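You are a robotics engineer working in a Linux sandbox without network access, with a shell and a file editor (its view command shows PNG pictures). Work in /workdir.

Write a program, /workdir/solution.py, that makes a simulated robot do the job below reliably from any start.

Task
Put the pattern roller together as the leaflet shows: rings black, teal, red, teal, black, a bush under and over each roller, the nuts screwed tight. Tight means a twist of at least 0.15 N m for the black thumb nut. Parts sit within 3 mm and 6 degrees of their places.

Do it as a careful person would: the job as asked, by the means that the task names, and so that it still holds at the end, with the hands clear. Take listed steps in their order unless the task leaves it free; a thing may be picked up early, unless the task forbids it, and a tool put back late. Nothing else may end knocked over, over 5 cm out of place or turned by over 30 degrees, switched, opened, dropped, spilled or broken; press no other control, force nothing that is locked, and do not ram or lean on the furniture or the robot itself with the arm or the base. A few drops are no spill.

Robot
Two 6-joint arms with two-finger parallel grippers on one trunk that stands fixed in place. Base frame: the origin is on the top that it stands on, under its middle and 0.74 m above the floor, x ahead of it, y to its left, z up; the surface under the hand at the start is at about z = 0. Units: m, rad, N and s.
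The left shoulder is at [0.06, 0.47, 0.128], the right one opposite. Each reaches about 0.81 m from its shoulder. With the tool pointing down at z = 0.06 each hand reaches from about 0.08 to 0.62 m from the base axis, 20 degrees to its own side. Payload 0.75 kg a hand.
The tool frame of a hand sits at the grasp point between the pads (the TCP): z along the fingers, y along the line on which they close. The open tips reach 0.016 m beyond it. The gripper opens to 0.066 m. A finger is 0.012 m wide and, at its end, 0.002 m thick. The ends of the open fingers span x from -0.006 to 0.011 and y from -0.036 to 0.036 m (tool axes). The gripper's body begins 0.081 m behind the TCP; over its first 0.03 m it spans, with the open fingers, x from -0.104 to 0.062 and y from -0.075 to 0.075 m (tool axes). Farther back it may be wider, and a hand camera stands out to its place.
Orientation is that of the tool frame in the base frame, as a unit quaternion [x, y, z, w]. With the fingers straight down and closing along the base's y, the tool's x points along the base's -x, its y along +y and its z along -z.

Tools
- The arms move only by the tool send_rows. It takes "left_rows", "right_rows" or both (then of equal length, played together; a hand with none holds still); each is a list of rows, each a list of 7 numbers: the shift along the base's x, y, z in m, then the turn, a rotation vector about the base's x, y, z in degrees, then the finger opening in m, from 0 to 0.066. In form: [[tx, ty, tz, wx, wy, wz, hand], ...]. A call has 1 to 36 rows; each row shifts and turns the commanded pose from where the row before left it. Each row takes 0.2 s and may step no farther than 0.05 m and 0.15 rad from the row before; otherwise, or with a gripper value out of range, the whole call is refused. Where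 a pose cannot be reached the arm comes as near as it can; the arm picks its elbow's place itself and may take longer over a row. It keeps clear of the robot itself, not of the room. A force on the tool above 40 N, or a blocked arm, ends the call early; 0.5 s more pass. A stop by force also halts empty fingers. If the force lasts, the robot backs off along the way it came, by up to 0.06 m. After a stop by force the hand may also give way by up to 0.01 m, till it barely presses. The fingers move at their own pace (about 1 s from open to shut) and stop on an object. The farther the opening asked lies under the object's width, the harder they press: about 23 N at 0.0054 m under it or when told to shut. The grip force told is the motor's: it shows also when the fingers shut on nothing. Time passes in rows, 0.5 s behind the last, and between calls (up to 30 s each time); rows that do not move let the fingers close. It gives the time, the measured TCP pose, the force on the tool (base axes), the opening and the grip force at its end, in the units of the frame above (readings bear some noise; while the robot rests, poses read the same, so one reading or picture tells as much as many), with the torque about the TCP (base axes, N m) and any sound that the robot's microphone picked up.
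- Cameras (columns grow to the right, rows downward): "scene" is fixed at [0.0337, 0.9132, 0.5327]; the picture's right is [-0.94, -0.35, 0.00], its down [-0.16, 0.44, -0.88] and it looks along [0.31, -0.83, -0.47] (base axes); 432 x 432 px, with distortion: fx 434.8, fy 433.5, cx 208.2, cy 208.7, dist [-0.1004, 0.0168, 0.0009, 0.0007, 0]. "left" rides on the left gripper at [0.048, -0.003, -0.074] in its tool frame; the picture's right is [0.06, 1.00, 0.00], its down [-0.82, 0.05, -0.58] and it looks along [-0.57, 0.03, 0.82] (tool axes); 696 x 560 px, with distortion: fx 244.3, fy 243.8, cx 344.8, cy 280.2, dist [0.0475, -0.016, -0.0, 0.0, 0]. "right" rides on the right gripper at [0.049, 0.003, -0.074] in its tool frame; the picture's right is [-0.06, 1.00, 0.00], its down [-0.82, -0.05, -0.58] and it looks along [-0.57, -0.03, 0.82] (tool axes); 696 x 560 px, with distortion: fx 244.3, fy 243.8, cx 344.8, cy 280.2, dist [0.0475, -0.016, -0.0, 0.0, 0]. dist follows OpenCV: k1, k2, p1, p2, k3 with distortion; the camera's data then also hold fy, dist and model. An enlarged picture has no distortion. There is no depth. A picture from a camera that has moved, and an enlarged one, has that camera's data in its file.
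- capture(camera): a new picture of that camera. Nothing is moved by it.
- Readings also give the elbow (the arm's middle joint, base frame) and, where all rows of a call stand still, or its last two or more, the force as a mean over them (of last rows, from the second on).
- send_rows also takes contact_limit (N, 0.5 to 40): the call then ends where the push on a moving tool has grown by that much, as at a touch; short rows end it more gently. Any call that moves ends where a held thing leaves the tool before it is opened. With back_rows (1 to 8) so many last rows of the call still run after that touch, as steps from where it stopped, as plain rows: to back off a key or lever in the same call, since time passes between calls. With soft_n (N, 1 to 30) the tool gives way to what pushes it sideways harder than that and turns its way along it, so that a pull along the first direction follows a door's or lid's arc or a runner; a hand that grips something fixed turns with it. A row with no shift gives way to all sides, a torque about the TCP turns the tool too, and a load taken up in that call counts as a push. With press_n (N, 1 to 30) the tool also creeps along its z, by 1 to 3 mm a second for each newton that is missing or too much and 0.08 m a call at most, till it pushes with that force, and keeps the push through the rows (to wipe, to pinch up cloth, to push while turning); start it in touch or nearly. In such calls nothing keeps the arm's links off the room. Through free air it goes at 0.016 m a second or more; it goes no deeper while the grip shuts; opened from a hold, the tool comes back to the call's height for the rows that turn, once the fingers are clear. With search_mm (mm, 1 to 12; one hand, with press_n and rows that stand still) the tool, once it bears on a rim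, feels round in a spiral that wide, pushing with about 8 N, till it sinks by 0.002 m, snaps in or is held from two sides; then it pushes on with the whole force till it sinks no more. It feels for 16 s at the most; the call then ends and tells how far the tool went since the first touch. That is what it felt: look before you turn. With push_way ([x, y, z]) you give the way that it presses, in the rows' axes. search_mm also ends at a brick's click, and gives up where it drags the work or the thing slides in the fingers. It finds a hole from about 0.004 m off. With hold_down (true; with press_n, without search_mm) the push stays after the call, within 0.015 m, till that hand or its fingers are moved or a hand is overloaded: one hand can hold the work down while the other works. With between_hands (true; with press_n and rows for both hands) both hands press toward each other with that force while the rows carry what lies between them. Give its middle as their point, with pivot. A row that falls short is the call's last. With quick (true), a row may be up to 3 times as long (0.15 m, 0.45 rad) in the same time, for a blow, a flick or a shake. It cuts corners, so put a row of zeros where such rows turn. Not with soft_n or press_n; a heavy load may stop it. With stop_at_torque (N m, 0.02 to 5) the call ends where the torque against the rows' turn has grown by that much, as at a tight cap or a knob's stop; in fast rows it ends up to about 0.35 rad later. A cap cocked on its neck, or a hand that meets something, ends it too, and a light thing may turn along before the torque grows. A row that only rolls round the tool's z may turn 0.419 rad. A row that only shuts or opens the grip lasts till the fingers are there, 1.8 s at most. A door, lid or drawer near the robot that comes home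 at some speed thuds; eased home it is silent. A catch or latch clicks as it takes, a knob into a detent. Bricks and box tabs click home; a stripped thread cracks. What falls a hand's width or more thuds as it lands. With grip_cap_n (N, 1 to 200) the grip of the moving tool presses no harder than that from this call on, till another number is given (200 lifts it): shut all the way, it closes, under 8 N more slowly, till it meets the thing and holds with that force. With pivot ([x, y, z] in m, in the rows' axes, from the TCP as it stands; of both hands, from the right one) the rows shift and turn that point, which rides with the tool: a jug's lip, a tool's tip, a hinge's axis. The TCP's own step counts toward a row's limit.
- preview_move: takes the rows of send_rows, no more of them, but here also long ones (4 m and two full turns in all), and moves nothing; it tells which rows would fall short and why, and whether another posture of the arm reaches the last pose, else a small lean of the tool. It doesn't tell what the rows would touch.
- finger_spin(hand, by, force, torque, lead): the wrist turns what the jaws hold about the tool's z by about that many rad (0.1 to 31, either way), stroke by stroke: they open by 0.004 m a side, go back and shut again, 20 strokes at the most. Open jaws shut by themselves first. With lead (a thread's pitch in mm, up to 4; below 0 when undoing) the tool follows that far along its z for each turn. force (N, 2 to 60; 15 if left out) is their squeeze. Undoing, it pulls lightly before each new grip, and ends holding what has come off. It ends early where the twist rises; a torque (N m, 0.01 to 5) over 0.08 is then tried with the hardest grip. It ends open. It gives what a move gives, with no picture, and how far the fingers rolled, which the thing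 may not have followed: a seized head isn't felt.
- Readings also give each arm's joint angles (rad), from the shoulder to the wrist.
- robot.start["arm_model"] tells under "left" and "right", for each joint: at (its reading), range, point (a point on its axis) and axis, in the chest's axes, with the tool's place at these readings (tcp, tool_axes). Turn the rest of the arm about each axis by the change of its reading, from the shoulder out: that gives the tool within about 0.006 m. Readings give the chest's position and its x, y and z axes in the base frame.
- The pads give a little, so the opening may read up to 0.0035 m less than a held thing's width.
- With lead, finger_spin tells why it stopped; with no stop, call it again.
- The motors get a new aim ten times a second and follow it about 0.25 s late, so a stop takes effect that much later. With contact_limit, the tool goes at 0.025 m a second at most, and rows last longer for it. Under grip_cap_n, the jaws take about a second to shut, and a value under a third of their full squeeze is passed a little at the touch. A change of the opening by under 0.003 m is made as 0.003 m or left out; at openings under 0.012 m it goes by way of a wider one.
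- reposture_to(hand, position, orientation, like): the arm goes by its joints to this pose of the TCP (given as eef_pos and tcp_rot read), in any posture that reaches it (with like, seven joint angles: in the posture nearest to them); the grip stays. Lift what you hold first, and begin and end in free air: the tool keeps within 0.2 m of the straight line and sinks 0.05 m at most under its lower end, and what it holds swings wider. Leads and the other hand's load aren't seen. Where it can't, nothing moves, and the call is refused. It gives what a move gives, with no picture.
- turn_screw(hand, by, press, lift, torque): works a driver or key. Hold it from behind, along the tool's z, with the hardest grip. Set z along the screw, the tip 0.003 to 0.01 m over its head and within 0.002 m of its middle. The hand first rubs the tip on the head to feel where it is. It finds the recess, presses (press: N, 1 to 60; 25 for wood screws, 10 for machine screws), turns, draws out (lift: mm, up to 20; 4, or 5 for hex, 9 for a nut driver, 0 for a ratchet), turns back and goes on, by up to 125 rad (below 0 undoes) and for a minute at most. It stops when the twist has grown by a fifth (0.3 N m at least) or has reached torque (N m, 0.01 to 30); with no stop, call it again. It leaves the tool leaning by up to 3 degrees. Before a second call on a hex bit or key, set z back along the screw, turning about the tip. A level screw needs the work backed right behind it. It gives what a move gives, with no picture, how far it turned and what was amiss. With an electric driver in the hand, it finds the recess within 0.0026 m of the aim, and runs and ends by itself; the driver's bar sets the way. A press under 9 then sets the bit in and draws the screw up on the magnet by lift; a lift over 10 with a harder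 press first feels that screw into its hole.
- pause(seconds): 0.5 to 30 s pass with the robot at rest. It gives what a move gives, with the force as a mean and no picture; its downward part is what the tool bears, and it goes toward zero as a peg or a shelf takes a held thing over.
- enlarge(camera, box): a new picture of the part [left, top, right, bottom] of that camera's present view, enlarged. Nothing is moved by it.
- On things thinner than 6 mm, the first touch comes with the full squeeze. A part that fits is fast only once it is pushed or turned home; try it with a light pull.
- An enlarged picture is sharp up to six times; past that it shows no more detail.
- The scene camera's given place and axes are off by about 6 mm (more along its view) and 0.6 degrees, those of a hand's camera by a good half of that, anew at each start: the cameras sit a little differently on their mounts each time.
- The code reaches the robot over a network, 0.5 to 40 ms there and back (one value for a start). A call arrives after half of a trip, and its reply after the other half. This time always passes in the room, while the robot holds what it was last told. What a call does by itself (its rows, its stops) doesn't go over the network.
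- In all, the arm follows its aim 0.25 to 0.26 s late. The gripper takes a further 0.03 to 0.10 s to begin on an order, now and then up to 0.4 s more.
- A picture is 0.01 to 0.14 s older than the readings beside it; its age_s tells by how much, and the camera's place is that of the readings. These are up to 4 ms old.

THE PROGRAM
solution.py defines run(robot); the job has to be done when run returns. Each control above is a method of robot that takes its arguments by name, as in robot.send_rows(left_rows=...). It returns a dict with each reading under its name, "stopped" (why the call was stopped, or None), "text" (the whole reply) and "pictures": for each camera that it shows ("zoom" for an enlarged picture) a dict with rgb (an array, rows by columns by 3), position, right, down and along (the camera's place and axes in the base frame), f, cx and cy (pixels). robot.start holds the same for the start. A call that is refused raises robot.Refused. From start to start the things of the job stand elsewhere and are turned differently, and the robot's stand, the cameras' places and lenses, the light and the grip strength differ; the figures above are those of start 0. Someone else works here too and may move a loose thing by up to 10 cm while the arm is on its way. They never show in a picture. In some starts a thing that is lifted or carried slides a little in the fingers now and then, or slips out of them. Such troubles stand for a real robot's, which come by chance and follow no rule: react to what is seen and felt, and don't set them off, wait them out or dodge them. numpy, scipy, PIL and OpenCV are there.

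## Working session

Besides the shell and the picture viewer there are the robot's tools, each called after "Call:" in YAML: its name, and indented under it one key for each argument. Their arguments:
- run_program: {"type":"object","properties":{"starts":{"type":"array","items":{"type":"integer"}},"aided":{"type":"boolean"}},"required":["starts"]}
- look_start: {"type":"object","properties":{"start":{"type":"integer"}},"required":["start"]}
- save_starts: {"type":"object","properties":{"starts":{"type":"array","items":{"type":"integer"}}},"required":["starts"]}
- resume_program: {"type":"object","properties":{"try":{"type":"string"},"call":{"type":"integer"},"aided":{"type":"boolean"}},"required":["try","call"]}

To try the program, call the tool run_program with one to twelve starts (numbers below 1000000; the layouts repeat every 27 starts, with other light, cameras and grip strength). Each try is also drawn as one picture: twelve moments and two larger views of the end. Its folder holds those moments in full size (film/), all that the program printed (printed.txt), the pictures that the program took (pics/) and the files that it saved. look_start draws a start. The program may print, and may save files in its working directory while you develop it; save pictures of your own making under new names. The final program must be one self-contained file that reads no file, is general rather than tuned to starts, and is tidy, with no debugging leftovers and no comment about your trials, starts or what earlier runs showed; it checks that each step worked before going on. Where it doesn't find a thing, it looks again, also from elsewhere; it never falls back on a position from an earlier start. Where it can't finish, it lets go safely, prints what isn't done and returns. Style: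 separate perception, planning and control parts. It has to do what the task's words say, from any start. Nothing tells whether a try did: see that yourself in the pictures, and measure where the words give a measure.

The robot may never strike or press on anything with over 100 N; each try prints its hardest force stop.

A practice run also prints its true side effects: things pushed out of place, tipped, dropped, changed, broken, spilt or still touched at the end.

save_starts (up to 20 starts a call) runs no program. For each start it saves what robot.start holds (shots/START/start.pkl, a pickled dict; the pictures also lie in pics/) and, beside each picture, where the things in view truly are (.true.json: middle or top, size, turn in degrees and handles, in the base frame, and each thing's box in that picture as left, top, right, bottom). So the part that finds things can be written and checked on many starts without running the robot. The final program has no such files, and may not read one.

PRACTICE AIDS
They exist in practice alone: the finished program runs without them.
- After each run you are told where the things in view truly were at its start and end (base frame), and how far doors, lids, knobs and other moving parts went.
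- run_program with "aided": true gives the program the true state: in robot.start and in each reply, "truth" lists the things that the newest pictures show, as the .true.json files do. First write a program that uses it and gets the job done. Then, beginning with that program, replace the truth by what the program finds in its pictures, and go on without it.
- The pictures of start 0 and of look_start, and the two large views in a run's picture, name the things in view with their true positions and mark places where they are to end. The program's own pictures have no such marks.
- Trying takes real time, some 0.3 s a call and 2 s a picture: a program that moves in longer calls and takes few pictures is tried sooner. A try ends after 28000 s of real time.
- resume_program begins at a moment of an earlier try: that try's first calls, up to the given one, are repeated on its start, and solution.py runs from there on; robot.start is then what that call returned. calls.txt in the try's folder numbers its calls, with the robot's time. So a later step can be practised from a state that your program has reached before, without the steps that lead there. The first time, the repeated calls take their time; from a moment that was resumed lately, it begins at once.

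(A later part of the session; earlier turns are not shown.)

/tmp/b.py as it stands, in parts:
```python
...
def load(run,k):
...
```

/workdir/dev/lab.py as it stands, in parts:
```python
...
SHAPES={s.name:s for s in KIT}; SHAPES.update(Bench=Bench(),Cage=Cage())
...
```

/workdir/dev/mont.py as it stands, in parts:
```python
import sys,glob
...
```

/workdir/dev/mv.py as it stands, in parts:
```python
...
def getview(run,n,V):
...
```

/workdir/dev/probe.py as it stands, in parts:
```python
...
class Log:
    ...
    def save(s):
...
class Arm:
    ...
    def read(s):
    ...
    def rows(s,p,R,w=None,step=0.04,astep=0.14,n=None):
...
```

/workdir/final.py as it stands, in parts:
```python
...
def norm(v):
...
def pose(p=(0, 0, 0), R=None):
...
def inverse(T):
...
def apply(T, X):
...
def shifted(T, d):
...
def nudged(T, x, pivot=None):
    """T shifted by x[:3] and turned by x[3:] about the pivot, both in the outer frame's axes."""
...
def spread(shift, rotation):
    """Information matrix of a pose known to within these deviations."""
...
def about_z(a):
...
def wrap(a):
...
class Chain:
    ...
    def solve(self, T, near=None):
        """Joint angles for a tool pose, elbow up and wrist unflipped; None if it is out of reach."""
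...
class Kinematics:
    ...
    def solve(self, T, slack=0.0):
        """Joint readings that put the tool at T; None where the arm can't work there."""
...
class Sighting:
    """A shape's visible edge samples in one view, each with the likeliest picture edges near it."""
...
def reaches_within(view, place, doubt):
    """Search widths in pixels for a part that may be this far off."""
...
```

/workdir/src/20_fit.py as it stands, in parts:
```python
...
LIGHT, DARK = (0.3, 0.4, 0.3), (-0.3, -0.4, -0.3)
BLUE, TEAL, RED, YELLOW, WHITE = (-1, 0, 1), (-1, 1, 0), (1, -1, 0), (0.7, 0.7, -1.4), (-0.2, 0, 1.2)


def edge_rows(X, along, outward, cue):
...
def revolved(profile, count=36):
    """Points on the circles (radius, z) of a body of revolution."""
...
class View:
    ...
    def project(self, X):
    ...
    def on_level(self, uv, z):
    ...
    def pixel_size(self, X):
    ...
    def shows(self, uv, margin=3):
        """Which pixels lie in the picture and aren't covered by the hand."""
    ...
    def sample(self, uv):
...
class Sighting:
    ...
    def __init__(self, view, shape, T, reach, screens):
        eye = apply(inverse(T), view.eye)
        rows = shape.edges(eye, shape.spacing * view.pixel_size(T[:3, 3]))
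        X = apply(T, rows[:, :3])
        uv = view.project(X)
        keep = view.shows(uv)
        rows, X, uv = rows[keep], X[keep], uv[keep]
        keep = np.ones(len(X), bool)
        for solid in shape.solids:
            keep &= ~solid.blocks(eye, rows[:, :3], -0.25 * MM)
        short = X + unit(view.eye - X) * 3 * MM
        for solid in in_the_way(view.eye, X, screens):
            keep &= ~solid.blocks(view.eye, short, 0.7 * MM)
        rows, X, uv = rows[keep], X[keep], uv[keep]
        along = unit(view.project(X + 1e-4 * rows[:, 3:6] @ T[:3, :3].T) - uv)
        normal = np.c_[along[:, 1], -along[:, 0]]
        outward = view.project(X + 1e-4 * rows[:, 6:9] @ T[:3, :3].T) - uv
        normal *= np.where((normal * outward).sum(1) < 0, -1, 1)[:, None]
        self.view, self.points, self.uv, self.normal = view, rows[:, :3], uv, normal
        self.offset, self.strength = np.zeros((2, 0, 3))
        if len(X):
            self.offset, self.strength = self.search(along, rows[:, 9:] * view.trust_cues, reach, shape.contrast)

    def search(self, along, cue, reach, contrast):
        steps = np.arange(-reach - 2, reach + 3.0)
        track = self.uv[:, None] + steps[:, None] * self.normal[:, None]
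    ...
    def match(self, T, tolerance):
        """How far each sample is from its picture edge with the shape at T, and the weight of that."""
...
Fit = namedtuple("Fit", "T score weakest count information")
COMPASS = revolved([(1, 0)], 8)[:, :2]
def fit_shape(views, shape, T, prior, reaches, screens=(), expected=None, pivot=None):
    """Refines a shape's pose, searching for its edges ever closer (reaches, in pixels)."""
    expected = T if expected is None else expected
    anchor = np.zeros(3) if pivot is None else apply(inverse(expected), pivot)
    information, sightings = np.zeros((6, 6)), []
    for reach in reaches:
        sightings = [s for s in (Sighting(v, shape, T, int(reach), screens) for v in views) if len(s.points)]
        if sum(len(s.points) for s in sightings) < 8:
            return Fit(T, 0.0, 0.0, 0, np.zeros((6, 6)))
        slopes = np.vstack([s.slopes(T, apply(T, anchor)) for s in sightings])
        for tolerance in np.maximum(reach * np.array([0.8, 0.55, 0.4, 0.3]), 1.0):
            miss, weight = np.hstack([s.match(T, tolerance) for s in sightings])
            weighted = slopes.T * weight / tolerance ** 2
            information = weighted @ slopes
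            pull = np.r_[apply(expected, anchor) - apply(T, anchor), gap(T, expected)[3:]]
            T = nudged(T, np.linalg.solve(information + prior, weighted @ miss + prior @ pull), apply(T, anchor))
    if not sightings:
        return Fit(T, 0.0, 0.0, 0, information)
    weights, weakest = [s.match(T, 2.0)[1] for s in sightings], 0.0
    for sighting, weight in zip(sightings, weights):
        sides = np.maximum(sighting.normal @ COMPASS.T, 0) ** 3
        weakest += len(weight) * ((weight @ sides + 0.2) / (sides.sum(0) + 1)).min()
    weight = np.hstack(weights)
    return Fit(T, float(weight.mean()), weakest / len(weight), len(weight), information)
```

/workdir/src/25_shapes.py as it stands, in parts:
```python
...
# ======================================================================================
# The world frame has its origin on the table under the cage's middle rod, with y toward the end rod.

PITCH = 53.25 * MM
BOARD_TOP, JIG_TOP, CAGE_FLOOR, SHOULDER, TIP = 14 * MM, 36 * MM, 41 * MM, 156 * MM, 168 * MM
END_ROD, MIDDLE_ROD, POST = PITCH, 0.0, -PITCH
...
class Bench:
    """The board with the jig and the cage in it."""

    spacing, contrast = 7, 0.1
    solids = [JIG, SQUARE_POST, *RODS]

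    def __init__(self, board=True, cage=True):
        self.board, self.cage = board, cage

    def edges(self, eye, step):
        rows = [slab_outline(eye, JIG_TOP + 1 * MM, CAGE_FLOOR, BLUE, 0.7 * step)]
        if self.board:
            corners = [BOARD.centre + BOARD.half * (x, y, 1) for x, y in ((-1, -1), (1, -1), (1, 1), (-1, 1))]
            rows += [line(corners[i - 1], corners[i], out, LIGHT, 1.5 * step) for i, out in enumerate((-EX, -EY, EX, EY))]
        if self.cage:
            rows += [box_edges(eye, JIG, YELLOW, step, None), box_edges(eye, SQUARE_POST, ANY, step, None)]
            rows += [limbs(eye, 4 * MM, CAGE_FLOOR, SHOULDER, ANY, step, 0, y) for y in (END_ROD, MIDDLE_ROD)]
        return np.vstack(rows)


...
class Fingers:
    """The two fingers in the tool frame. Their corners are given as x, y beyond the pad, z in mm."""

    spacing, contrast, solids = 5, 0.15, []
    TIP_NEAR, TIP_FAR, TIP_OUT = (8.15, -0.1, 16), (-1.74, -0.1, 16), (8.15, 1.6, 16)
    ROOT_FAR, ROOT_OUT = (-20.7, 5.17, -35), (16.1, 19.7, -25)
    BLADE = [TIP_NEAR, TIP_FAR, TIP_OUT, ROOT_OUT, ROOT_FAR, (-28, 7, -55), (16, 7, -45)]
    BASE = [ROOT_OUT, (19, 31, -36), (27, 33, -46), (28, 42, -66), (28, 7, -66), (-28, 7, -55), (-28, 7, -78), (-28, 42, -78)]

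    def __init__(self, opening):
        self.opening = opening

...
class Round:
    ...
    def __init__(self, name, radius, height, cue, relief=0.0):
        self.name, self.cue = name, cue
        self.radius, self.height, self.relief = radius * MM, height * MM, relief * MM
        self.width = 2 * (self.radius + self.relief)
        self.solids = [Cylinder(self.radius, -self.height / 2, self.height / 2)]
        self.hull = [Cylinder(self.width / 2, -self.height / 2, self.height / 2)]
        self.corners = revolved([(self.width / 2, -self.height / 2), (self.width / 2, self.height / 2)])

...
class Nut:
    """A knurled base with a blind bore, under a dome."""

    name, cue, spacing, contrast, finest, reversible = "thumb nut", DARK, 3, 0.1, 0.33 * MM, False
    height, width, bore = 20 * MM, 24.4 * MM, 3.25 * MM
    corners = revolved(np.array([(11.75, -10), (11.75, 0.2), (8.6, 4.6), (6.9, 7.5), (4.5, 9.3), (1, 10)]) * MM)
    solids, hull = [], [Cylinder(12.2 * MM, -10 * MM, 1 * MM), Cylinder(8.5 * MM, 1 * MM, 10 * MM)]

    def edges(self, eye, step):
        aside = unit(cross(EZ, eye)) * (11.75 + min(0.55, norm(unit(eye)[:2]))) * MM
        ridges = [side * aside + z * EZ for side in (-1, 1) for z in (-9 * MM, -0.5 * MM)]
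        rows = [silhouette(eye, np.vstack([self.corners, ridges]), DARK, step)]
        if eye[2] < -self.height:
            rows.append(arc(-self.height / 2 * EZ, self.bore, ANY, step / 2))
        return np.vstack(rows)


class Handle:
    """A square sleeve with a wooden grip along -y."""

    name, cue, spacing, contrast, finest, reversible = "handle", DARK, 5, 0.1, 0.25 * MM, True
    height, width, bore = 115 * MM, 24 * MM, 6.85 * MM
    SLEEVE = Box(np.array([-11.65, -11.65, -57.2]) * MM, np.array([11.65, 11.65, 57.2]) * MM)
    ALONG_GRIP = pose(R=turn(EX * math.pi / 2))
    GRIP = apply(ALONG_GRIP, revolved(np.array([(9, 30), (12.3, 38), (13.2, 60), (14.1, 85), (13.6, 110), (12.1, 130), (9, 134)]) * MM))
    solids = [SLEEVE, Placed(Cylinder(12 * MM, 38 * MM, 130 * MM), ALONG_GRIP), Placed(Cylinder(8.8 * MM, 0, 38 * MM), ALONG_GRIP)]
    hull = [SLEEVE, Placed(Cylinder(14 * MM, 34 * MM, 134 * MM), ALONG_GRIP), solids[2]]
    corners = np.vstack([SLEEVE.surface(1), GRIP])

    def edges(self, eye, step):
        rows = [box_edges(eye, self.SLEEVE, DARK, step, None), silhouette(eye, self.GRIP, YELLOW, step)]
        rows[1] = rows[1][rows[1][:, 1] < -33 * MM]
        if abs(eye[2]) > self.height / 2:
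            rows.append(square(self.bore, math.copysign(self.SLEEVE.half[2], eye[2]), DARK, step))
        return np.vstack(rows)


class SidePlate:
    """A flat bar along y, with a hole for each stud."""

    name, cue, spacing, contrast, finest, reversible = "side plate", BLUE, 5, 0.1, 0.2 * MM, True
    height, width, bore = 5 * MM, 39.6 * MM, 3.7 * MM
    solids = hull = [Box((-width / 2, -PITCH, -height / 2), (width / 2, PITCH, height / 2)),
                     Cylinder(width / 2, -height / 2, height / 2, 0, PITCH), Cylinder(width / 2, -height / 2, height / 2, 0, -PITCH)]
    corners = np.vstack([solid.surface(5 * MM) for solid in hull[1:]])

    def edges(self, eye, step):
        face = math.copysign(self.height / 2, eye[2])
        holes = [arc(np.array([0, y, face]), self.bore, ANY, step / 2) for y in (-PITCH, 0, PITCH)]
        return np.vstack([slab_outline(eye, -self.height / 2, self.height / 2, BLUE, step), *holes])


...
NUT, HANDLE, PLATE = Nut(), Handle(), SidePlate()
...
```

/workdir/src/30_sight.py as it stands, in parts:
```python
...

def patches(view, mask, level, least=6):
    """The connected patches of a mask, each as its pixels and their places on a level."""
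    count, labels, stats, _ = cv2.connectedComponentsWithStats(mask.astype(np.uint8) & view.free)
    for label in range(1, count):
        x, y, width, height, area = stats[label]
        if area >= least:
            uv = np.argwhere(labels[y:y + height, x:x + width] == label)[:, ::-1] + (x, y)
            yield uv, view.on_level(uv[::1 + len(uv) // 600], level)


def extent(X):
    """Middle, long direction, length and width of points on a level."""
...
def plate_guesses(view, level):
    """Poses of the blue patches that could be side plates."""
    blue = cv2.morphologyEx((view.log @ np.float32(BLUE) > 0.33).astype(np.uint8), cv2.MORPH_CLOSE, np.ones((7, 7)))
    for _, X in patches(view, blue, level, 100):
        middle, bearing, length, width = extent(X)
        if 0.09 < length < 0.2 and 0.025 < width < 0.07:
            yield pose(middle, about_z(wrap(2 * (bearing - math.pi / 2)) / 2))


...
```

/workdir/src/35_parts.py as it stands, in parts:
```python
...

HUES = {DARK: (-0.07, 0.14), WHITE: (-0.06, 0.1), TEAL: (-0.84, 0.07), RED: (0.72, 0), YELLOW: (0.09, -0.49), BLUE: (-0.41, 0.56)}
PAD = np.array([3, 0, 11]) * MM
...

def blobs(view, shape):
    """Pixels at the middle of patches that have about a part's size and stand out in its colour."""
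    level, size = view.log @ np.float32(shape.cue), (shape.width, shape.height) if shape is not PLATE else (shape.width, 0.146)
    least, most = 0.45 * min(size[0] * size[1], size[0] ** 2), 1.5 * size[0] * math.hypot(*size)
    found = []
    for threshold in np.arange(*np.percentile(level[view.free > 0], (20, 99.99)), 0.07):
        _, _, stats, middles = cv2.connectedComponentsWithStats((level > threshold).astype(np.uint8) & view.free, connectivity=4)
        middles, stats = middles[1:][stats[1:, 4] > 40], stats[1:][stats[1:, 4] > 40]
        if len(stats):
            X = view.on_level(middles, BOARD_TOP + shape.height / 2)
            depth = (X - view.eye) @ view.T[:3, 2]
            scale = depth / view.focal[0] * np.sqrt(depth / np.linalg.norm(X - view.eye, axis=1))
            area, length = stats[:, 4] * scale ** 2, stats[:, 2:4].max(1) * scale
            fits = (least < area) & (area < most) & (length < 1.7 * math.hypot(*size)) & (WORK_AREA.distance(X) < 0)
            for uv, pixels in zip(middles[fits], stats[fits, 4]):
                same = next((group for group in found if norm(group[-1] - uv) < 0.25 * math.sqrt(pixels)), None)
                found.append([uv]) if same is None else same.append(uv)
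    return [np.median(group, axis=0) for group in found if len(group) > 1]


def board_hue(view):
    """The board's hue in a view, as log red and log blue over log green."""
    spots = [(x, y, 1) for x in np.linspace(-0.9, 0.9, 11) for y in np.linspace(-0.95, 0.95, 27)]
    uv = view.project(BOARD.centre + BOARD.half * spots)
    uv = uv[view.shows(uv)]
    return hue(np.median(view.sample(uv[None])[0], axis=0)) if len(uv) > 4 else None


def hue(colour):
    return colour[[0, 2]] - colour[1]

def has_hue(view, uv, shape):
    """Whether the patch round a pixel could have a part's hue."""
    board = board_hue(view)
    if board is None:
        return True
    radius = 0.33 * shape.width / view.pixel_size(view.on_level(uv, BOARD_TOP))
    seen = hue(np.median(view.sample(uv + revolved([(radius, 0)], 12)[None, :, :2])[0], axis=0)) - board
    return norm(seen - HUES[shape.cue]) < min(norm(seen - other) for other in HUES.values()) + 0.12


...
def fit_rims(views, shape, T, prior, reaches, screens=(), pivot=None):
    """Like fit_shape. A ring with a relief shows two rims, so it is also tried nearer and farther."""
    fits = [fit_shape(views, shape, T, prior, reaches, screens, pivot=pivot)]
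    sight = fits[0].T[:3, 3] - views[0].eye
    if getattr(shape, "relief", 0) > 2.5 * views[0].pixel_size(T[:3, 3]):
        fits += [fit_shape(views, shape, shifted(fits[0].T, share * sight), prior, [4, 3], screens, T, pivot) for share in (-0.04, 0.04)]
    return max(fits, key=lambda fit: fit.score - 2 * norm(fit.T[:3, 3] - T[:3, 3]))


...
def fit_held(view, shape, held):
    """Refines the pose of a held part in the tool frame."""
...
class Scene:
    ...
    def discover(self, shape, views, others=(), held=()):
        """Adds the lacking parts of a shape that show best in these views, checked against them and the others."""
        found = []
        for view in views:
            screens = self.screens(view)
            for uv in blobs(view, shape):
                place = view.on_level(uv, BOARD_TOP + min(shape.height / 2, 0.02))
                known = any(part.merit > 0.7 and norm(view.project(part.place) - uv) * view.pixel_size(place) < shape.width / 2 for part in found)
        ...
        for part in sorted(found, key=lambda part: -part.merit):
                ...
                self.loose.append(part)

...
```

View /workdir/pics/m.png

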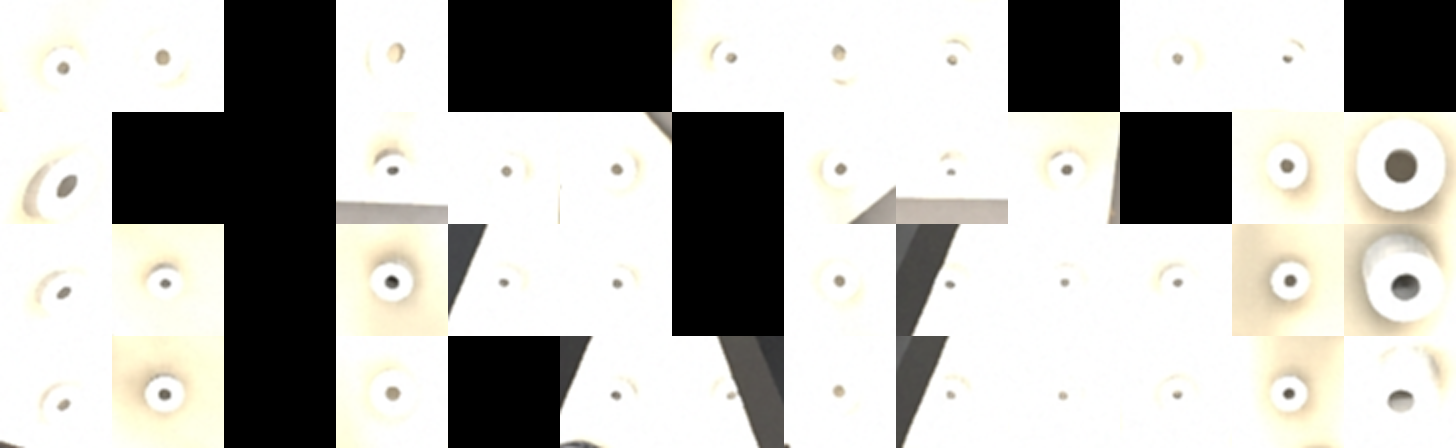

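```bash
cd /workdir && python - <<'EOF'
import re
def sub(f,a,b,n=1):
    s=open(f).read(); assert s.count(a)>=1,(f,a); assert n==0 or s.count(a)==n,(f,a,s.count(a)); open(f,'w').write(s.replace(a,b))
f='src/20_fit.py'
sub(f,'''BLUE, TEAL, RED, YELLOW, WHITE = (-1, 0, 1), (-1, 1, 0), (1, -1, 0), (0.7, 0.7, -1.4), (-0.2, 0, 1.2)
''','''BLUE, TEAL, RED, YELLOW, WHITE = (-1, 0, 1), (-1, 1, 0), (1, -1, 0), (0.7, 0.7, -1.4), (-0.2, 0, 1.2)
NEARLY_BURNT, BURNT = np.log([240, 262])
''')
sub(f,'''        self.offset, self.strength = np.zeros((2, 0, 3))
        if len(X):
            self.offset, self.strength = self.search(along, rows[:, 9:] * view.trust_cues, reach, shape.contrast)
''','''        if len(X):
            self.offset, self.strength = self.search(along, rows[:, 9:] * view.trust_cues, reach, shape.contrast)
            either_side = view.sample(uv[:, None] + np.array([[-2], [2]]) * normal[:, None])
            self.washed_out = shape.pale & (either_side.min((1, 2)) > NEARLY_BURNT)
''')
sub(f,'''    weights, weakest = [s.match(T, 2.0)[1] for s in sightings], 0.0
    for sighting, weight in zip(sightings, weights):
        sides = np.maximum(sighting.normal @ COMPASS.T, 0) ** 3
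        weakest += len(weight) * ((weight @ sides + 0.2) / (sides.sum(0) + 1)).min()
    weight = np.hstack(weights)
    return Fit(T, float(weight.mean()), weakest / len(weight), len(weight), information)
''','''    support, weakest, count = 0.0, 0.0, 0
    for sighting in sightings:
        weight = sighting.match(T, 2.0)[1]
        telling = (weight > 0.5) | ~sighting.washed_out
        weight, sides = weight[telling], np.maximum(sighting.normal[telling] @ COMPASS.T, 0) ** 3
        weakest += len(weight) * ((weight @ sides + 0.2) / (sides.sum(0) + 1)).min()
        support, count = support + float(weight.sum()), count + len(weight)
    return Fit(T, support / max(count, 1), weakest / max(count, 1), count, information)
''')
sub(f,'''    if not sightings:
        return Fit(T, 0.0, 0.0, 0, information)
''','')
f='src/25_shapes.py'
sub(f,'''    spacing, contrast = 7, 0.1
''','''    spacing, contrast, pale = 7, 0.1, True
''',2)
sub(f,"spacing, contrast, solids = 5, 0.15, []","spacing, contrast, pale, solids = 5, 0.15, False, []")
sub(f,"self.name, self.cue = name, cue","self.name, self.cue, self.pale = name, cue, cue is WHITE")
sub(f,'''    name, cue, spacing, contrast, finest, reversible = "thumb nut", DARK, 3, 0.1, 0.33 * MM, False''','''    name, cue, spacing, contrast, pale, finest, reversible = "thumb nut", DARK, 3, 0.1, False, 0.33 * MM, False''')
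sub(f,'''    name, cue, spacing, contrast, finest, reversible = "handle", DARK, 5, 0.1, 0.25 * MM, True''','''    name, cue, spacing, contrast, pale, finest, reversible = "handle", DARK, 5, 0.1, False, 0.25 * MM, True''')
sub(f,'''    name, cue, spacing, contrast, finest, reversible = "side plate", BLUE, 5, 0.1, 0.2 * MM, True''','''    name, cue, spacing, contrast, pale, finest, reversible = "side plate", BLUE, 5, 0.1, False, 0.2 * MM, True''')
sub(f,'''# The world frame has its origin on the table under the cage's middle rod, with y toward the end rod.
''','''# The world frame has its origin on the table under the cage's middle rod, with y toward the end rod.
# A shape lists its edges as an eye sees them, a sample every so many pixels (spacing). The edges of a
# pale one may vanish in a burnt-out picture. A part is looked at with pixels no smaller than finest.
''')
f='src/30_sight.py'
sub(f,'''    blue = cv2.morphologyEx((view.log @ np.float32(BLUE) > 0.33).astype(np.uint8), cv2.MORPH_CLOSE, np.ones((7, 7)))
    for _, X in patches(view, blue, level, 100):
        middle, bearing, length, width = extent(X)
        if 0.09 < length < 0.2 and 0.025 < width < 0.07:
            yield pose(middle, about_z(wrap(2 * (bearing - math.pi / 2)) / 2))
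''','''    for threshold in (0.33, 0.16):
        blue = cv2.morphologyEx((view.log @ np.float32(BLUE) > threshold).astype(np.uint8), cv2.MORPH_CLOSE, np.ones((7, 7)))
        for X in patches(view, blue, level, 100):
            middle, bearing, length, width = extent(X)
            if 0.09 < length < 0.2 and 0.025 < width < 0.07:
                yield pose(middle, about_z(wrap(2 * (bearing - math.pi / 2)) / 2))
''')
sub(f,'''def patches(view, mask, level, least=6):
    """The connected patches of a mask, each as its pixels and their places on a level."""''','''def patches(view, mask, level, least):
    """The connected patches of a mask with so many pixels at least, each as their places on a level."""''')
sub(f,"yield uv, view.on_level(","yield view.on_level(")
f='src/35_parts.py'
sub(f,'''def blobs(view, shape):
    """Pixels at the middle of patches that have about a part's size and stand out in its colour."""
    level, size = view.log @ np.float32(shape.cue), (shape.width, shape.height) if shape is not PLATE else (shape.width, 0.146)
    least, most = 0.45 * min(size[0] * size[1], size[0] ** 2), 1.5 * size[0] * math.hypot(*size)
    found = []
    for threshold in np.arange(*np.percentile(level[view.free > 0], (20, 99.99)), 0.07):
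        _, _, stats, middles = cv2.connectedComponentsWithStats((level > threshold).astype(np.uint8) & view.free, connectivity=4)
        middles, stats = middles[1:][stats[1:, 4] > 40], stats[1:][stats[1:, 4] > 40]
        if len(stats):
            X = view.on_level(middles, BOARD_TOP + shape.height / 2)
''','''def blobs(view, cue, size, fewest=40):
    """Pixels at the middle of patches that have about this width and height and stand out in a colour."""
    level = view.log @ np.float32(cue)
    least, most = 0.45 * min(size[0] * size[1], size[0] ** 2), 1.5 * size[0] * math.hypot(*size)
    found = []
    for threshold in np.arange(*np.percentile(level[view.free > 0], (2, 99.99)), 0.07):
        _, _, stats, middles = cv2.connectedComponentsWithStats((level > threshold).astype(np.uint8) & view.free, connectivity=4)
        middles, stats = middles[1:][stats[1:, 4] > fewest], stats[1:][stats[1:, 4] > fewest]
        if len(stats):
            X = view.on_level(middles, BOARD_TOP + min(size[1] / 2, 0.04))
''')
sub(f,'''def board_hue(view):
    """The board's hue in a view, as log red and log blue over log green."""
''','''def candidates(view, shape):
    """Pixels that may show a part's middle. Of a bush on a burnt-out board, only the bore shows."""
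    found = blobs(view, shape.cue, (shape.width, 0.146 if shape is PLATE else shape.height))
    board = board_colour(view)
    if shape.pale and board is not None and board.max() > BURNT:
        bores = blobs(view, DARK, (2 * shape.bore, 1.5 * shape.bore), 10)
        found += [view.project(view.on_level(uv, BOARD_TOP + shape.height) - shape.height / 2 * EZ) for uv in bores]
    return found


def board_colour(view):
''')
sub(f,'''    return hue(np.median(view.sample(uv[None])[0], axis=0)) if len(uv) > 4 else None


def hue(colour):
''','''    return np.median(view.sample(uv[None])[0], axis=0) if len(uv) > 4 else None


def hue(colour):
    """Log red and log blue over log green."""
''')
sub(f,'''    board = board_hue(view)
    if board is None:
        return True
    radius = 0.33 * shape.width / view.pixel_size(view.on_level(uv, BOARD_TOP))
    seen = hue(np.median(view.sample(uv + revolved([(radius, 0)], 12)[None, :, :2])[0], axis=0)) - board
    return norm(seen - HUES[shape.cue]) < min(norm(seen - other) for other in HUES.values()) + 0.12
''','''    board = board_colour(view)
    if board is None:
        return True
    reference, doubt = (WOOD_HUE, 0.22) if board.max() > BURNT else (hue(board), 0.12)
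    radius = 0.33 * shape.width / view.pixel_size(view.on_level(uv, BOARD_TOP))
    seen = hue(np.median(view.sample(uv + revolved([(radius, 0)], 12)[None, :, :2])[0], axis=0)) - reference
    return norm(seen - HUES[shape.cue]) < min(norm(seen - other) for other in HUES.values()) + doubt
''')
sub(f,'''HUES = {''','''# The board's hue, and those of the parts beside it
WOOD_HUE = (0.09, -0.19)
HUES = {''')
sub(f,"for uv in blobs(view, shape):","for uv in candidates(view, shape):")
sub(f,'''    """Like fit_shape. A ring with a relief shows two rims, so it is also tried nearer and farther."""
    fits = [fit_shape(views, shape, T, prior, reaches, screens, pivot=pivot)]
    sight = fits[0].T[:3, 3] - views[0].eye
    if getattr(shape, "relief", 0) > 2.5 * views[0].pixel_size(T[:3, 3]):
        fits += [fit_shape(views, shape, shifted(fits[0].T, share * sight), prior, [4, 3], screens, T, pivot) for share in (-0.04, 0.04)]
    return max(fits, key=lambda fit: fit.score - 2 * norm(fit.T[:3, 3] - T[:3, 3]))
''','''    """Like fit_shape. Close up, one rim may be taken for another, so the part is also tried nearer and farther."""
    first = fit_shape(views, shape, T, prior, reaches, screens, pivot=pivot)
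    if views[0].pixel_size(T[:3, 3]) > 0.5 * MM or first.score < 0.2:
        return first
    hub = first.T[:3, 3] if pivot is None else apply(first.T @ inverse(T), pivot)
    sight = np.r_[hub - views[0].eye, 0, 0, 0]
    easiest = np.linalg.solve(first.information + prior, sight)
    easiest *= (sight @ sight) / (sight @ easiest)
    starts = [T] + [nudged(first.T, share * easiest, hub) for share in (-0.045, -0.022, 0.022, 0.045)]
    fits = [first] + [fit_shape(views, shape, start, prior, [5, 3], screens, T, pivot) for start in starts]
    return max(fits, key=lambda fit: fit.score - 8 * norm(fit.T[:3, 3] - T[:3, 3]))
''')
EOF
cat > dev/held.py <<'EOF'
"held.py RUN : refits the first look at each held part"
import sys; sys.path.insert(0,'/workdir/dev')
from mv import *
import collections; R=collections.defaultdict(list)
for run in sorted(d for r in sys.argv[1:] for d in glob.glob(f'/workdir/runs/{r}*')):
    V,F=pickle.load(open(run+'/views.pkl','rb')); prev=None
    for l in open(run+'/out.txt'):
        w=l.split()
        if len(w)<4: continue
        if w[2]=='held' and prev=='grip':
            n=int(w[1][1:]); v=getview(run,n,V); d=V[n]; sh=SHAPES[d['load'][0]]
            class H: pass
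            v.hand=H(); v.hand.model=H(); v.hand.model.mount=d['mount']; f=fit_held(v,sh,d['load'][1]); g=gap(d['load'][1],f.T)
            R[sh.name].append(np.r_[g[:3]*1e3,g[3:]/DEG,f.score*100,float(w[3])*100])
            if norm(g[:3])>2.4e-3 or f.score<.55: print(run[-3:],n,sh.name,' '.join(w[3:]),'> %.2f'%f.score,g[:3]*1e3,g[3:]/DEG)
        prev=w[2]
for k,A in R.items(): A=np.array(A); print(k,len(A),A.mean(0),A.std(0))
EOF
python dev/held.py 029; python - <<'EOF'
import sys; sys.path.insert(0,'/workdir/dev')
from mv import *
for run in sorted(glob.glob('/workdir/runs/02[89]*')):
    V,F=pickle.load(open(run+'/views.pkl','rb'))
    if len(V)>17: print(run[-3:],[np.round(hue(board_colour(getview(run,n,V))),2).astype(float).round(2).tolist() for n in (3,15)],end='; ')
EOF
```

```text
138 22 white bush 0.54 184 [ 0.7 0.2 -0. ] [ 0.2 0.2 -0. ] > 0.55 [ 0.7  0.2 -0. ] [ 0.2  0.2 -0. ]
138 38 black ring 0.72 436 [-1. 0.2 3.6] [ 0.1 -1.5 -0.2] > 0.73 [-1.   0.2  3.6] [ 0.2 -1.5  0. ]
138 45 teal ring 0.57 286 [-1.6 0.1 3. ] [-0.1 -0.8 0. ] > 0.57 [-1.7  0.1  3. ] [-0.1 -0.9  0. ]
138 52 red ring 0.62 274 [-2.2 0.1 3.9] [-0.1 -1.8 0.1] > 0.62 [-2.2  0.1  3.9] [-0.  -1.8  0.1]
138 59 teal ring 0.60 282 [-2.5 0.1 4.2] [ 0. -2.7 -0.1] > 0.60 [-2.6  0.1  4.3] [ 0.  -2.9 -0.1]
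138 66 black ring 0.47 481 [-1.4 0.2 1.7] [-1. -1.4 0.2] > 0.47 [-1.4  0.2  1.7] [-1.  -1.4  0.2]
138 73 foam roller 0.70 378 [ 1.4 -1.5 -1.7] [ 1.4 0.1 -1.6] > 0.70 [ 1.4 -1.5 -1.7] [ 1.4  0.1 -1.6]
138 87 white bush 0.44 179 [0.5 0.2 0.5] [-0. 0.1 -0.1] > 0.44 [0.5 0.2 0.5] [-0.   0.1 -0.1]
138 212 thumb nut 0.84 43 [-0.8 -0.1 2.6] [ 0.2 12.5 -0.3] > 0.84 [-0.8 -0.1  2.6] [ 0.2 12.5 -0.3]
138 220 thumb nut 0.87 40 [-1.5 0.2 2.1] [ 0.2 0.2 -0.2] > 0.87 [-1.5  0.2  2.1] [ 0.2  0.2 -0.2]
139 129 red ring 0.62 281 [-2.4 0.4 2.3] [ 0.2 -2.1 -0.2] > 0.63 [-2.5  0.4  2.3] [ 0.2 -2.1 -0.2]
139 140 teal ring 0.61 283 [-2.5 0.4 2.6] [ 0.2 -2.2 -0.2] > 0.62 [-2.5  0.4  2.6] [ 0.3 -2.2 -0.2]
142 56 red ring 0.57 282 [-1.6 0.3 2.4] [ 0.2 -1.9 -0.1] > 0.60 [-2.1  0.3  3. ] [ 0.3 -2.6 -0.1]
142 66 red ring 0.61 286 [-1.6 0.5 2.5] [-0.3 -2. -0.1] > 0.61 [-1.6  0.5  2.5] [-0.3 -2.  -0.1]
142 80 black ring 0.73 444 [-1.8 0.2 3.5] [-0. -1.3 -0.2] > 0.73 [-1.8  0.2  3.5] [ 0.  -1.3 -0. ]
142 134 thumb nut 0.85 39 [-1.8 -0.2 2.4] [ 1.4 -0.6 -0.3] > 0.88 [-1.8 -0.2  2.3] [ 1.5 -0.8 -0.1]
142 159 thumb nut 0.82 51 [-2.3 -0.2 3.4] [ 0.6 7.6 -0.1] > 0.82 [-2.4 -0.2  3.5] [ 0.4  7.3 -0.3]
143 39 black ring 0.68 442 [-0.3 0.4 2.6] [ 0.5 -0.9 0.3] > 0.68 [-0.3  0.4  2.6] [ 0.5 -0.9  0.3]
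143 46 teal ring 0.68 288 [-2.1 0.5 3.1] [ 0.4 -0.7 -0.2] > 0.68 [-2.1  0.5  3.1] [ 0.4 -0.7 -0.2]
143 53 red ring 0.58 283 [-2. 0.5 3.3] [ 0.2 -2.3 0. ] > 0.58 [-2.2  0.5  3.4] [ 0.2 -2.5  0. ]
143 60 teal ring 0.57 286 [-2.9 0.4 3.7] [ 0.4 -1.5 0.2] > 0.58 [-2.   0.3  2.9] [ 0.4 -2.1  0.1]
144 52 red ring 0.59 280 [-3. 0.3 3. ] [ 0.3 -2.7 -0.1] > 0.60 [-3.2  0.3  3.2] [ 0.4 -3.  -0.1]
144 119 thumb nut 0.90 41 [-2.3 -0.1 2.1] [ 0.5 -1.6 0.1] > 0.90 [-2.2 -0.1  2. ] [ 0.3 -1.7 -0.3]
144 136 thumb nut 0.89 40 [-1.4 -0.2 2.1] [-0.3 -0.5 -0.3] > 0.89 [-1.4 -0.2  2.1] [-0.3 -0.5 -0.3]
148 38 black ring 0.70 447 [0.4 0.3 3. ] [ 0.5 -1.2 0.3] > 0.70 [0.4 0.3 3. ] [ 0.5 -1.2  0.3]
148 52 red ring 0.63 285 [-1.1 0.3 2.5] [ 0.1 -1.3 0. ] > 0.63 [-1.2  0.3  2.5] [ 0.1 -1.3  0. ]
148 59 teal ring 0.62 287 [-1.9 0.4 3.1] [ 0.2 -2.5 -0.3] > 0.62 [-1.9  0.4  3.1] [ 0.2 -2.5 -0.3]
148 152 thumb nut 0.83 49 [ 0.9 -0.3 3. ] [0. 3.6 0.1] > 0.83 [ 0.9 -0.3  3. ] [0.  3.6 0.1]
150 43 teal ring 0.67 290 [-1.8 0.3 2.8] [ 0. -1.2 0.2] > 0.67 [-1.8  0.3  2.8] [ 0.  -1.2  0.2]
150 61 teal ring 0.62 286 [-2.1 0.3 3.3] [ 0.1 -2.3 -0.1] > 0.62 [-2.1  0.3  3.3] [ 0.1 -2.3 -0.1]
150 144 thumb nut 0.86 42 [-0.9 -0.1 2.3] [ 1.1 -0.5 -0.1] > 0.86 [-0.9 -0.1  2.4] [ 0.8 -0.1 -0.1]
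155 51 red ring 0.58 284 [-2.9 0.3 3. ] [ 0. -2. 0.1] > 0.59 [-3.3  0.3  3.3] [ 0.1 -2.5  0.1]
155 58 teal ring 0.62 288 [-2.1 0.2 3.1] [ 0.2 -1.6 -0. ] > 0.62 [-2.1  0.2  3. ] [ 0.2 -1.6 -0. ]
155 65 black ring 0.57 440 [-2.2 0.2 3.2] [ 0.3 -2.4 -0.3] > 0.54 [-1.1  0.2  1.8] [ 0.1 -1.7 -2. ]
155 86 white bush 0.54 181 [-0.2 0.2 0.6] [0.5 0.2 0. ] > 0.54 [-0.2  0.2  0.6] [0.5 0.2 0. ]
155 112 thumb nut 0.86 42 [-1.9 0. 1.5] [ 0.2 0.8 -0.1] > 0.86 [-1.9  0.   1.5] [ 0.2  0.8 -0.1]
159 37 black ring 0.74 440 [-1.6 0.2 2.6] [-0. -1.3 -0.3] > 0.74 [-1.5  0.2  2.4] [ 0.3 -1.3  0.3]
159 44 teal ring 0.72 292 [-1.9 0.3 2.4] [ 0.1 -0.9 -0. ] > 0.73 [-1.9  0.3  2.4] [ 0.1 -0.9 -0. ]
159 51 red ring 0.64 283 [-2.4 0.2 3.1] [ 0.4 -2.2 -0. ] > 0.64 [-2.5  0.2  3.1] [ 0.4 -2.3 -0. ]
159 62 teal ring 0.61 285 [-2.5 0.3 2.6] [ 0.1 -2.4 -0. ] > 0.60 [-1.8  0.3  2.2] [ 0.2 -3.3 -0. ]
159 113 thumb nut 0.88 40 [-1. -0. 2.2] [-0.4 0.6 -0.1] > 0.88 [-1.  -0.   2.2] [-0.4  0.6 -0.1]
white bush 33 [ 0.4  0.2  0.1  0.   0.   0.  72.6 71.5] [ 0.6  0.   0.4  0.3  0.6  0.2 11.4 12.2]
black ring 17 [-0.7  0.2  2.1  0.  -1.3 -0.2 67.  67.4] [0.7 0.1 0.7 0.4 0.2 0.6 8.9 8.4]
teal ring 18 [-1.5  0.3  2.5  0.3 -1.7 -0.  64.  64.1] [0.7 0.1 0.8 0.3 1.  0.1 4.7 4.7]
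red ring 10 [-2.2  0.3  2.9  0.1 -2.1 -0.  61.1 60.4] [0.7 0.1 0.7 0.2 0.6 0.1 1.9 2.2]
foam roller 8 [-0.  -0.1 -0.3  0.2  0.  -0.3 78.4 77.9] [1.  0.6 0.7 0.7 0.2 0.7 7.7 8.1]
handle 7 [-0.6 -0.   0.3  0.  -0.1  0.2 71.4 71.1] [0.4 0.2 0.2 0.2 0.4 0.4 4.2 4.2]
side plate 7 [-0.4 -0.  -0.   0.2 -0.2  0.2 80.4 80.1] [0.6 0.1 0.5 0.1 0.2 0.2 4.3 4.2]
thumb nut 37 [-0.8  0.   1.7  0.2  0.1 -0.1 85.1 84.6] [0.7 0.1 0.6 0.7 2.9 0.2 5.5 5.4]
108 [[0.08, -0.1], [0.13, -0.18]]; 109 [[0.13, -0.24], [0.17, -0.27]]; 111 [[0.07, -0.15], [0.14, -0.23]]; 115 [[0.15, -0.17], [0.13, -0.19]]; 116 [[0.12, -0.19], [0.12, -0.2]]; 117 [[0.12, -0.15], [0.14, -0.17]]; 138 [[0.14, -0.17], [0.15, -0.22]]; 139 [[0.0, -0.0], [0.07, -0.13]]; 142 [[0.11, -0.1], [0.07, -0.13]]; 143 [[0.17, -0.23], [0.13, -0.22]]; 144 [[0.11, -0.21], [0.12, -0.26]]; 148 [[0.1, -0.15], [0.13, -0.19]]; 150 [[0.1, -0.16], [0.13, -0.24]]; 155 [[0.12, -0.15], [0.12, -0.21]]; 159 [[0.1, -0.17], [0.13, -0.22]]; 
```

```bash
cd /workdir && cat > /tmp/d.py <<'EOF'
import sys; sys.path.insert(0,'/workdir/dev')
from mv import *
ims=[]
for r,n in (('139',140),('142',56),('138',59),('138',38)):
    run='/workdir/runs/029_start'+r; V,F=pickle.load(open(run+'/views.pkl','rb')); v=getview(run,n,V); d=V[n]; sh=SHAPES[d['load'][0]]; T0=d['load'][1]; v.T=d['mount']
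    prior=spread((2*MM,.7*MM,2*MM),(.06,.12,.06)); f=fit_shape([v],sh,T0,prior,reaches_within(v,T0[:3,3],4*MM),pivot=PAD)
    hub=apply(f.T@inverse(T0),PAD); sight=np.r_[hub-v.eye,0,0,0]; e=np.linalg.solve(f.information+prior,sight); e*=sight@sight/(sight@e)
    print(r,n,'px',v.pixel_size(T0[:3,3])*1e3,e[:3]*1e3*.045,e[3:]/DEG*.045)
    for sh_ in np.arange(-.08,.05,.015):
        g=fit_shape([v],sh,nudged(f.T,sh_*e,hub),prior,[5,3],(),T0,PAD); print('  %.3f %.2f'%(sh_,g.score),gap(T0,g.T)[:3]*1e3,gap(T0,g.T)[3:]/DEG)
    g=np.log(v.rgb.astype(np.float32)+14); g=cv2.GaussianBlur(g,(0,0),1); m=np.sqrt((cv2.Sobel(g,-1,1,0)**2+cv2.Sobel(g,-1,0,1)**2).sum(2)); img=np.dstack([np.clip(m*600,0,255).astype(np.uint8)]*3)
    s=Sighting(v,sh,f.T,3,()); 
    for u in s.uv[::3]: cv2.circle(img,tuple(np.round(u*16).astype(int)),20,(255,0,255),-1,cv2.LINE_AA,4)
    ims.append(img[60:520,90:610])
Image.fromarray(np.vstack([np.hstack(ims[:2]),np.hstack(ims[2:])])).save('/workdir/pics/m.png')
EOF
python /tmp/d.py
```

```text
139 140 px 0.16580737502824083 [-2.4  0.1  3.3] [ 1.1 -4.2  2.5]
  -0.080 0.50 [-0.3  0.3 -0.2] [-0.4  0.3 -0.1]
  -0.065 0.49 [-0.3  0.3 -0.2] [-0.2  0.3 -0.1]
  -0.050 0.51 [-0.4  0.3 -0. ] [-0.1  0.2 -0.1]
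  -0.035 0.52 [-0.5  0.3  0.1] [-0.   0.1 -0.1]
  -0.020 0.53 [-0.7  0.3  0.3] [ 0.   0.  -0.1]
  -0.005 0.53 [-0.8  0.3  0.5] [ 0.1 -0.1 -0.1]
  0.010 0.54 [-1.2  0.2  0.9] [ 0.6 -0.6 -0.1]
  0.025 0.61 [-2.4  0.4  2.5] [ 0.3 -2.1 -0.2]
  0.040 0.61 [-2.5  0.4  2.6] [ 0.3 -2.2 -0.2]
142 56 px 0.1651789046436601 [-2.7 -0.   3.7] [ 0.3 -3.1  2.2]
  -0.080 0.33 [ 1.9  0.2 -1.5] [ 0.6  1.4 -0.1]
  -0.065 0.46 [ 0.7  0.2 -0.1] [ 0.3  0.2 -0.1]
  -0.050 0.43 [ 1.2  0.2 -0.7] [ 0.6  0.8 -0.1]
  -0.035 0.43 [ 1.3  0.2 -0.7] [ 0.5  0.9 -0.1]
  -0.020 0.47 [ 0.6  0.2 -0. ] [ 0.3  0.3 -0.1]
  -0.005 0.52 [0.2 0.2 0.5] [ 0.3 -0.  -0.1]
  0.010 0.53 [-0.8  0.3  1.6] [ 0.2 -1.2 -0.1]
  0.025 0.59 [-1.9  0.3  2.8] [ 0.3 -2.3 -0.1]
  0.040 0.59 [-2.1  0.3  2.9] [ 0.3 -2.5 -0.1]
138 59 px 0.16584458126285231 [-2.5  0.1  3.8] [-0.2 -4.1 -0.2]
  -0.080 0.39 [ 0.8  0.  -0.6] [ 0.   1.4 -0. ]
  -0.065 0.40 [ 0.7  0.1 -0.3] [ 0.7  1.2 -0.1]
  -0.050 0.44 [ 0.4  0.2 -0. ] [ 1.   0.9 -0.1]
  -0.035 0.44 [0.3 0.1 0.2] [ 1.   0.8 -0. ]
  -0.020 0.44 [0.2 0.1 0.3] [ 0.8  0.8 -0. ]
  -0.005 0.47 [-0.8  0.   1.7] [ 1.  -0.5  0. ]
  0.010 0.51 [-1.5  0.   2.7] [ 0.7 -1.4  0. ]
  0.025 0.60 [-2.5  0.1  4.2] [ 0.  -2.8 -0.1]
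  0.040 0.60 [-2.6  0.1  4.3] [ 0.  -2.9 -0.1]
138 38 px 0.1654453687986355 [-1.9 -0.3  4.2] [-0.2 -3.1 -0.3]
  -0.080 0.56 [-0.3  0.4  2.2] [-0.1 -0.7 -0.3]
  -0.065 0.59 [-0.4  0.4  2.5] [ 0.2 -0.9 -0.1]
  -0.050 0.70 [-0.8  0.2  3.3] [ 0.3 -1.3  0.1]
  -0.035 0.72 [-1.   0.2  3.5] [ 0.2 -1.4 -0. ]
  -0.020 0.72 [-1.   0.2  3.6] [ 0.2 -1.5  0. ]
  -0.005 0.72 [-1.   0.2  3.6] [ 0.2 -1.5 -0. ]
  0.010 0.73 [-1.   0.2  3.6] [ 0.1 -1.5 -0.2]
  0.025 0.73 [-1.   0.2  3.6] [ 0.1 -1.5 -0.1]
  0.040 0.72 [-1.   0.2  3.7] [ 0.1 -1.6 -0.1]
```

```bash
cd /workdir; ls; wc -l src/*; cat dev/main_stub.py; cat /tmp/d.py
```

```text
dev
final.py
pics
runs
shots
solution.py
src
start0
   182 src/00_head.py
   155 src/10_arm.py
   251 src/20_fit.py
   219 src/25_shapes.py
    85 src/30_sight.py
   259 src/35_parts.py
   215 src/40_plan.py
   175 src/45_grasp.py
   206 src/50_control.py
   515 src/60_job.py
  2262 total
import sys; sys.path.insert(0,'/workdir/dev')
from lab import *
def main(job):
    job.get_bearings(); mapped(job)
    try: job.do(STEPS)
    finally: job.withdraw()
run=lab(main)
import sys; sys.path.insert(0,'/workdir/dev')
from mv import *
ims=[]
for r,n in (('139',140),('142',56),('138',59),('138',38)):
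    run='/workdir/runs/029_start'+r; V,F=pickle.load(open(run+'/views.pkl','rb')); v=getview(run,n,V); d=V[n]; sh=SHAPES[d['load'][0]]; T0=d['load'][1]; v.T=d['mount']
    prior=spread((2*MM,.7*MM,2*MM),(.06,.12,.06)); f=fit_shape([v],sh,T0,prior,reaches_within(v,T0[:3,3],4*MM),pivot=PAD)
    hub=apply(f.T@inverse(T0),PAD); sight=np.r_[hub-v.eye,0,0,0]; e=np.linalg.solve(f.information+prior,sight); e*=sight@sight/(sight@e)
    print(r,n,'px',v.pixel_size(T0[:3,3])*1e3,e[:3]*1e3*.045,e[3:]/DEG*.045)
    for sh_ in np.arange(-.08,.05,.015):
        g=fit_shape([v],sh,nudged(f.T,sh_*e,hub),prior,[5,3],(),T0,PAD); print('  %.3f %.2f'%(sh_,g.score),gap(T0,g.T)[:3]*1e3,gap(T0,g.T)[3:]/DEG)
    g=np.log(v.rgb.astype(np.float32)+14); g=cv2.GaussianBlur(g,(0,0),1); m=np.sqrt((cv2.Sobel(g,-1,1,0)**2+cv2.Sobel(g,-1,0,1)**2).sum(2)); img=np.dstack([np.clip(m*600,0,255).astype(np.uint8)]*3)
    s=Sighting(v,sh,f.T,3,()); 
    for u in s.uv[::3]: cv2.circle(img,tuple(np.round(u*16).astype(int)),20,(255,0,255),-1,cv2.LINE_AA,4)
    ims.append(img[60:520,90:610])
Image.fromarray(np.vstack([np.hstack(ims[:2]),np.hstack(ims[2:])])).save('/workdir/pics/m.png')
```

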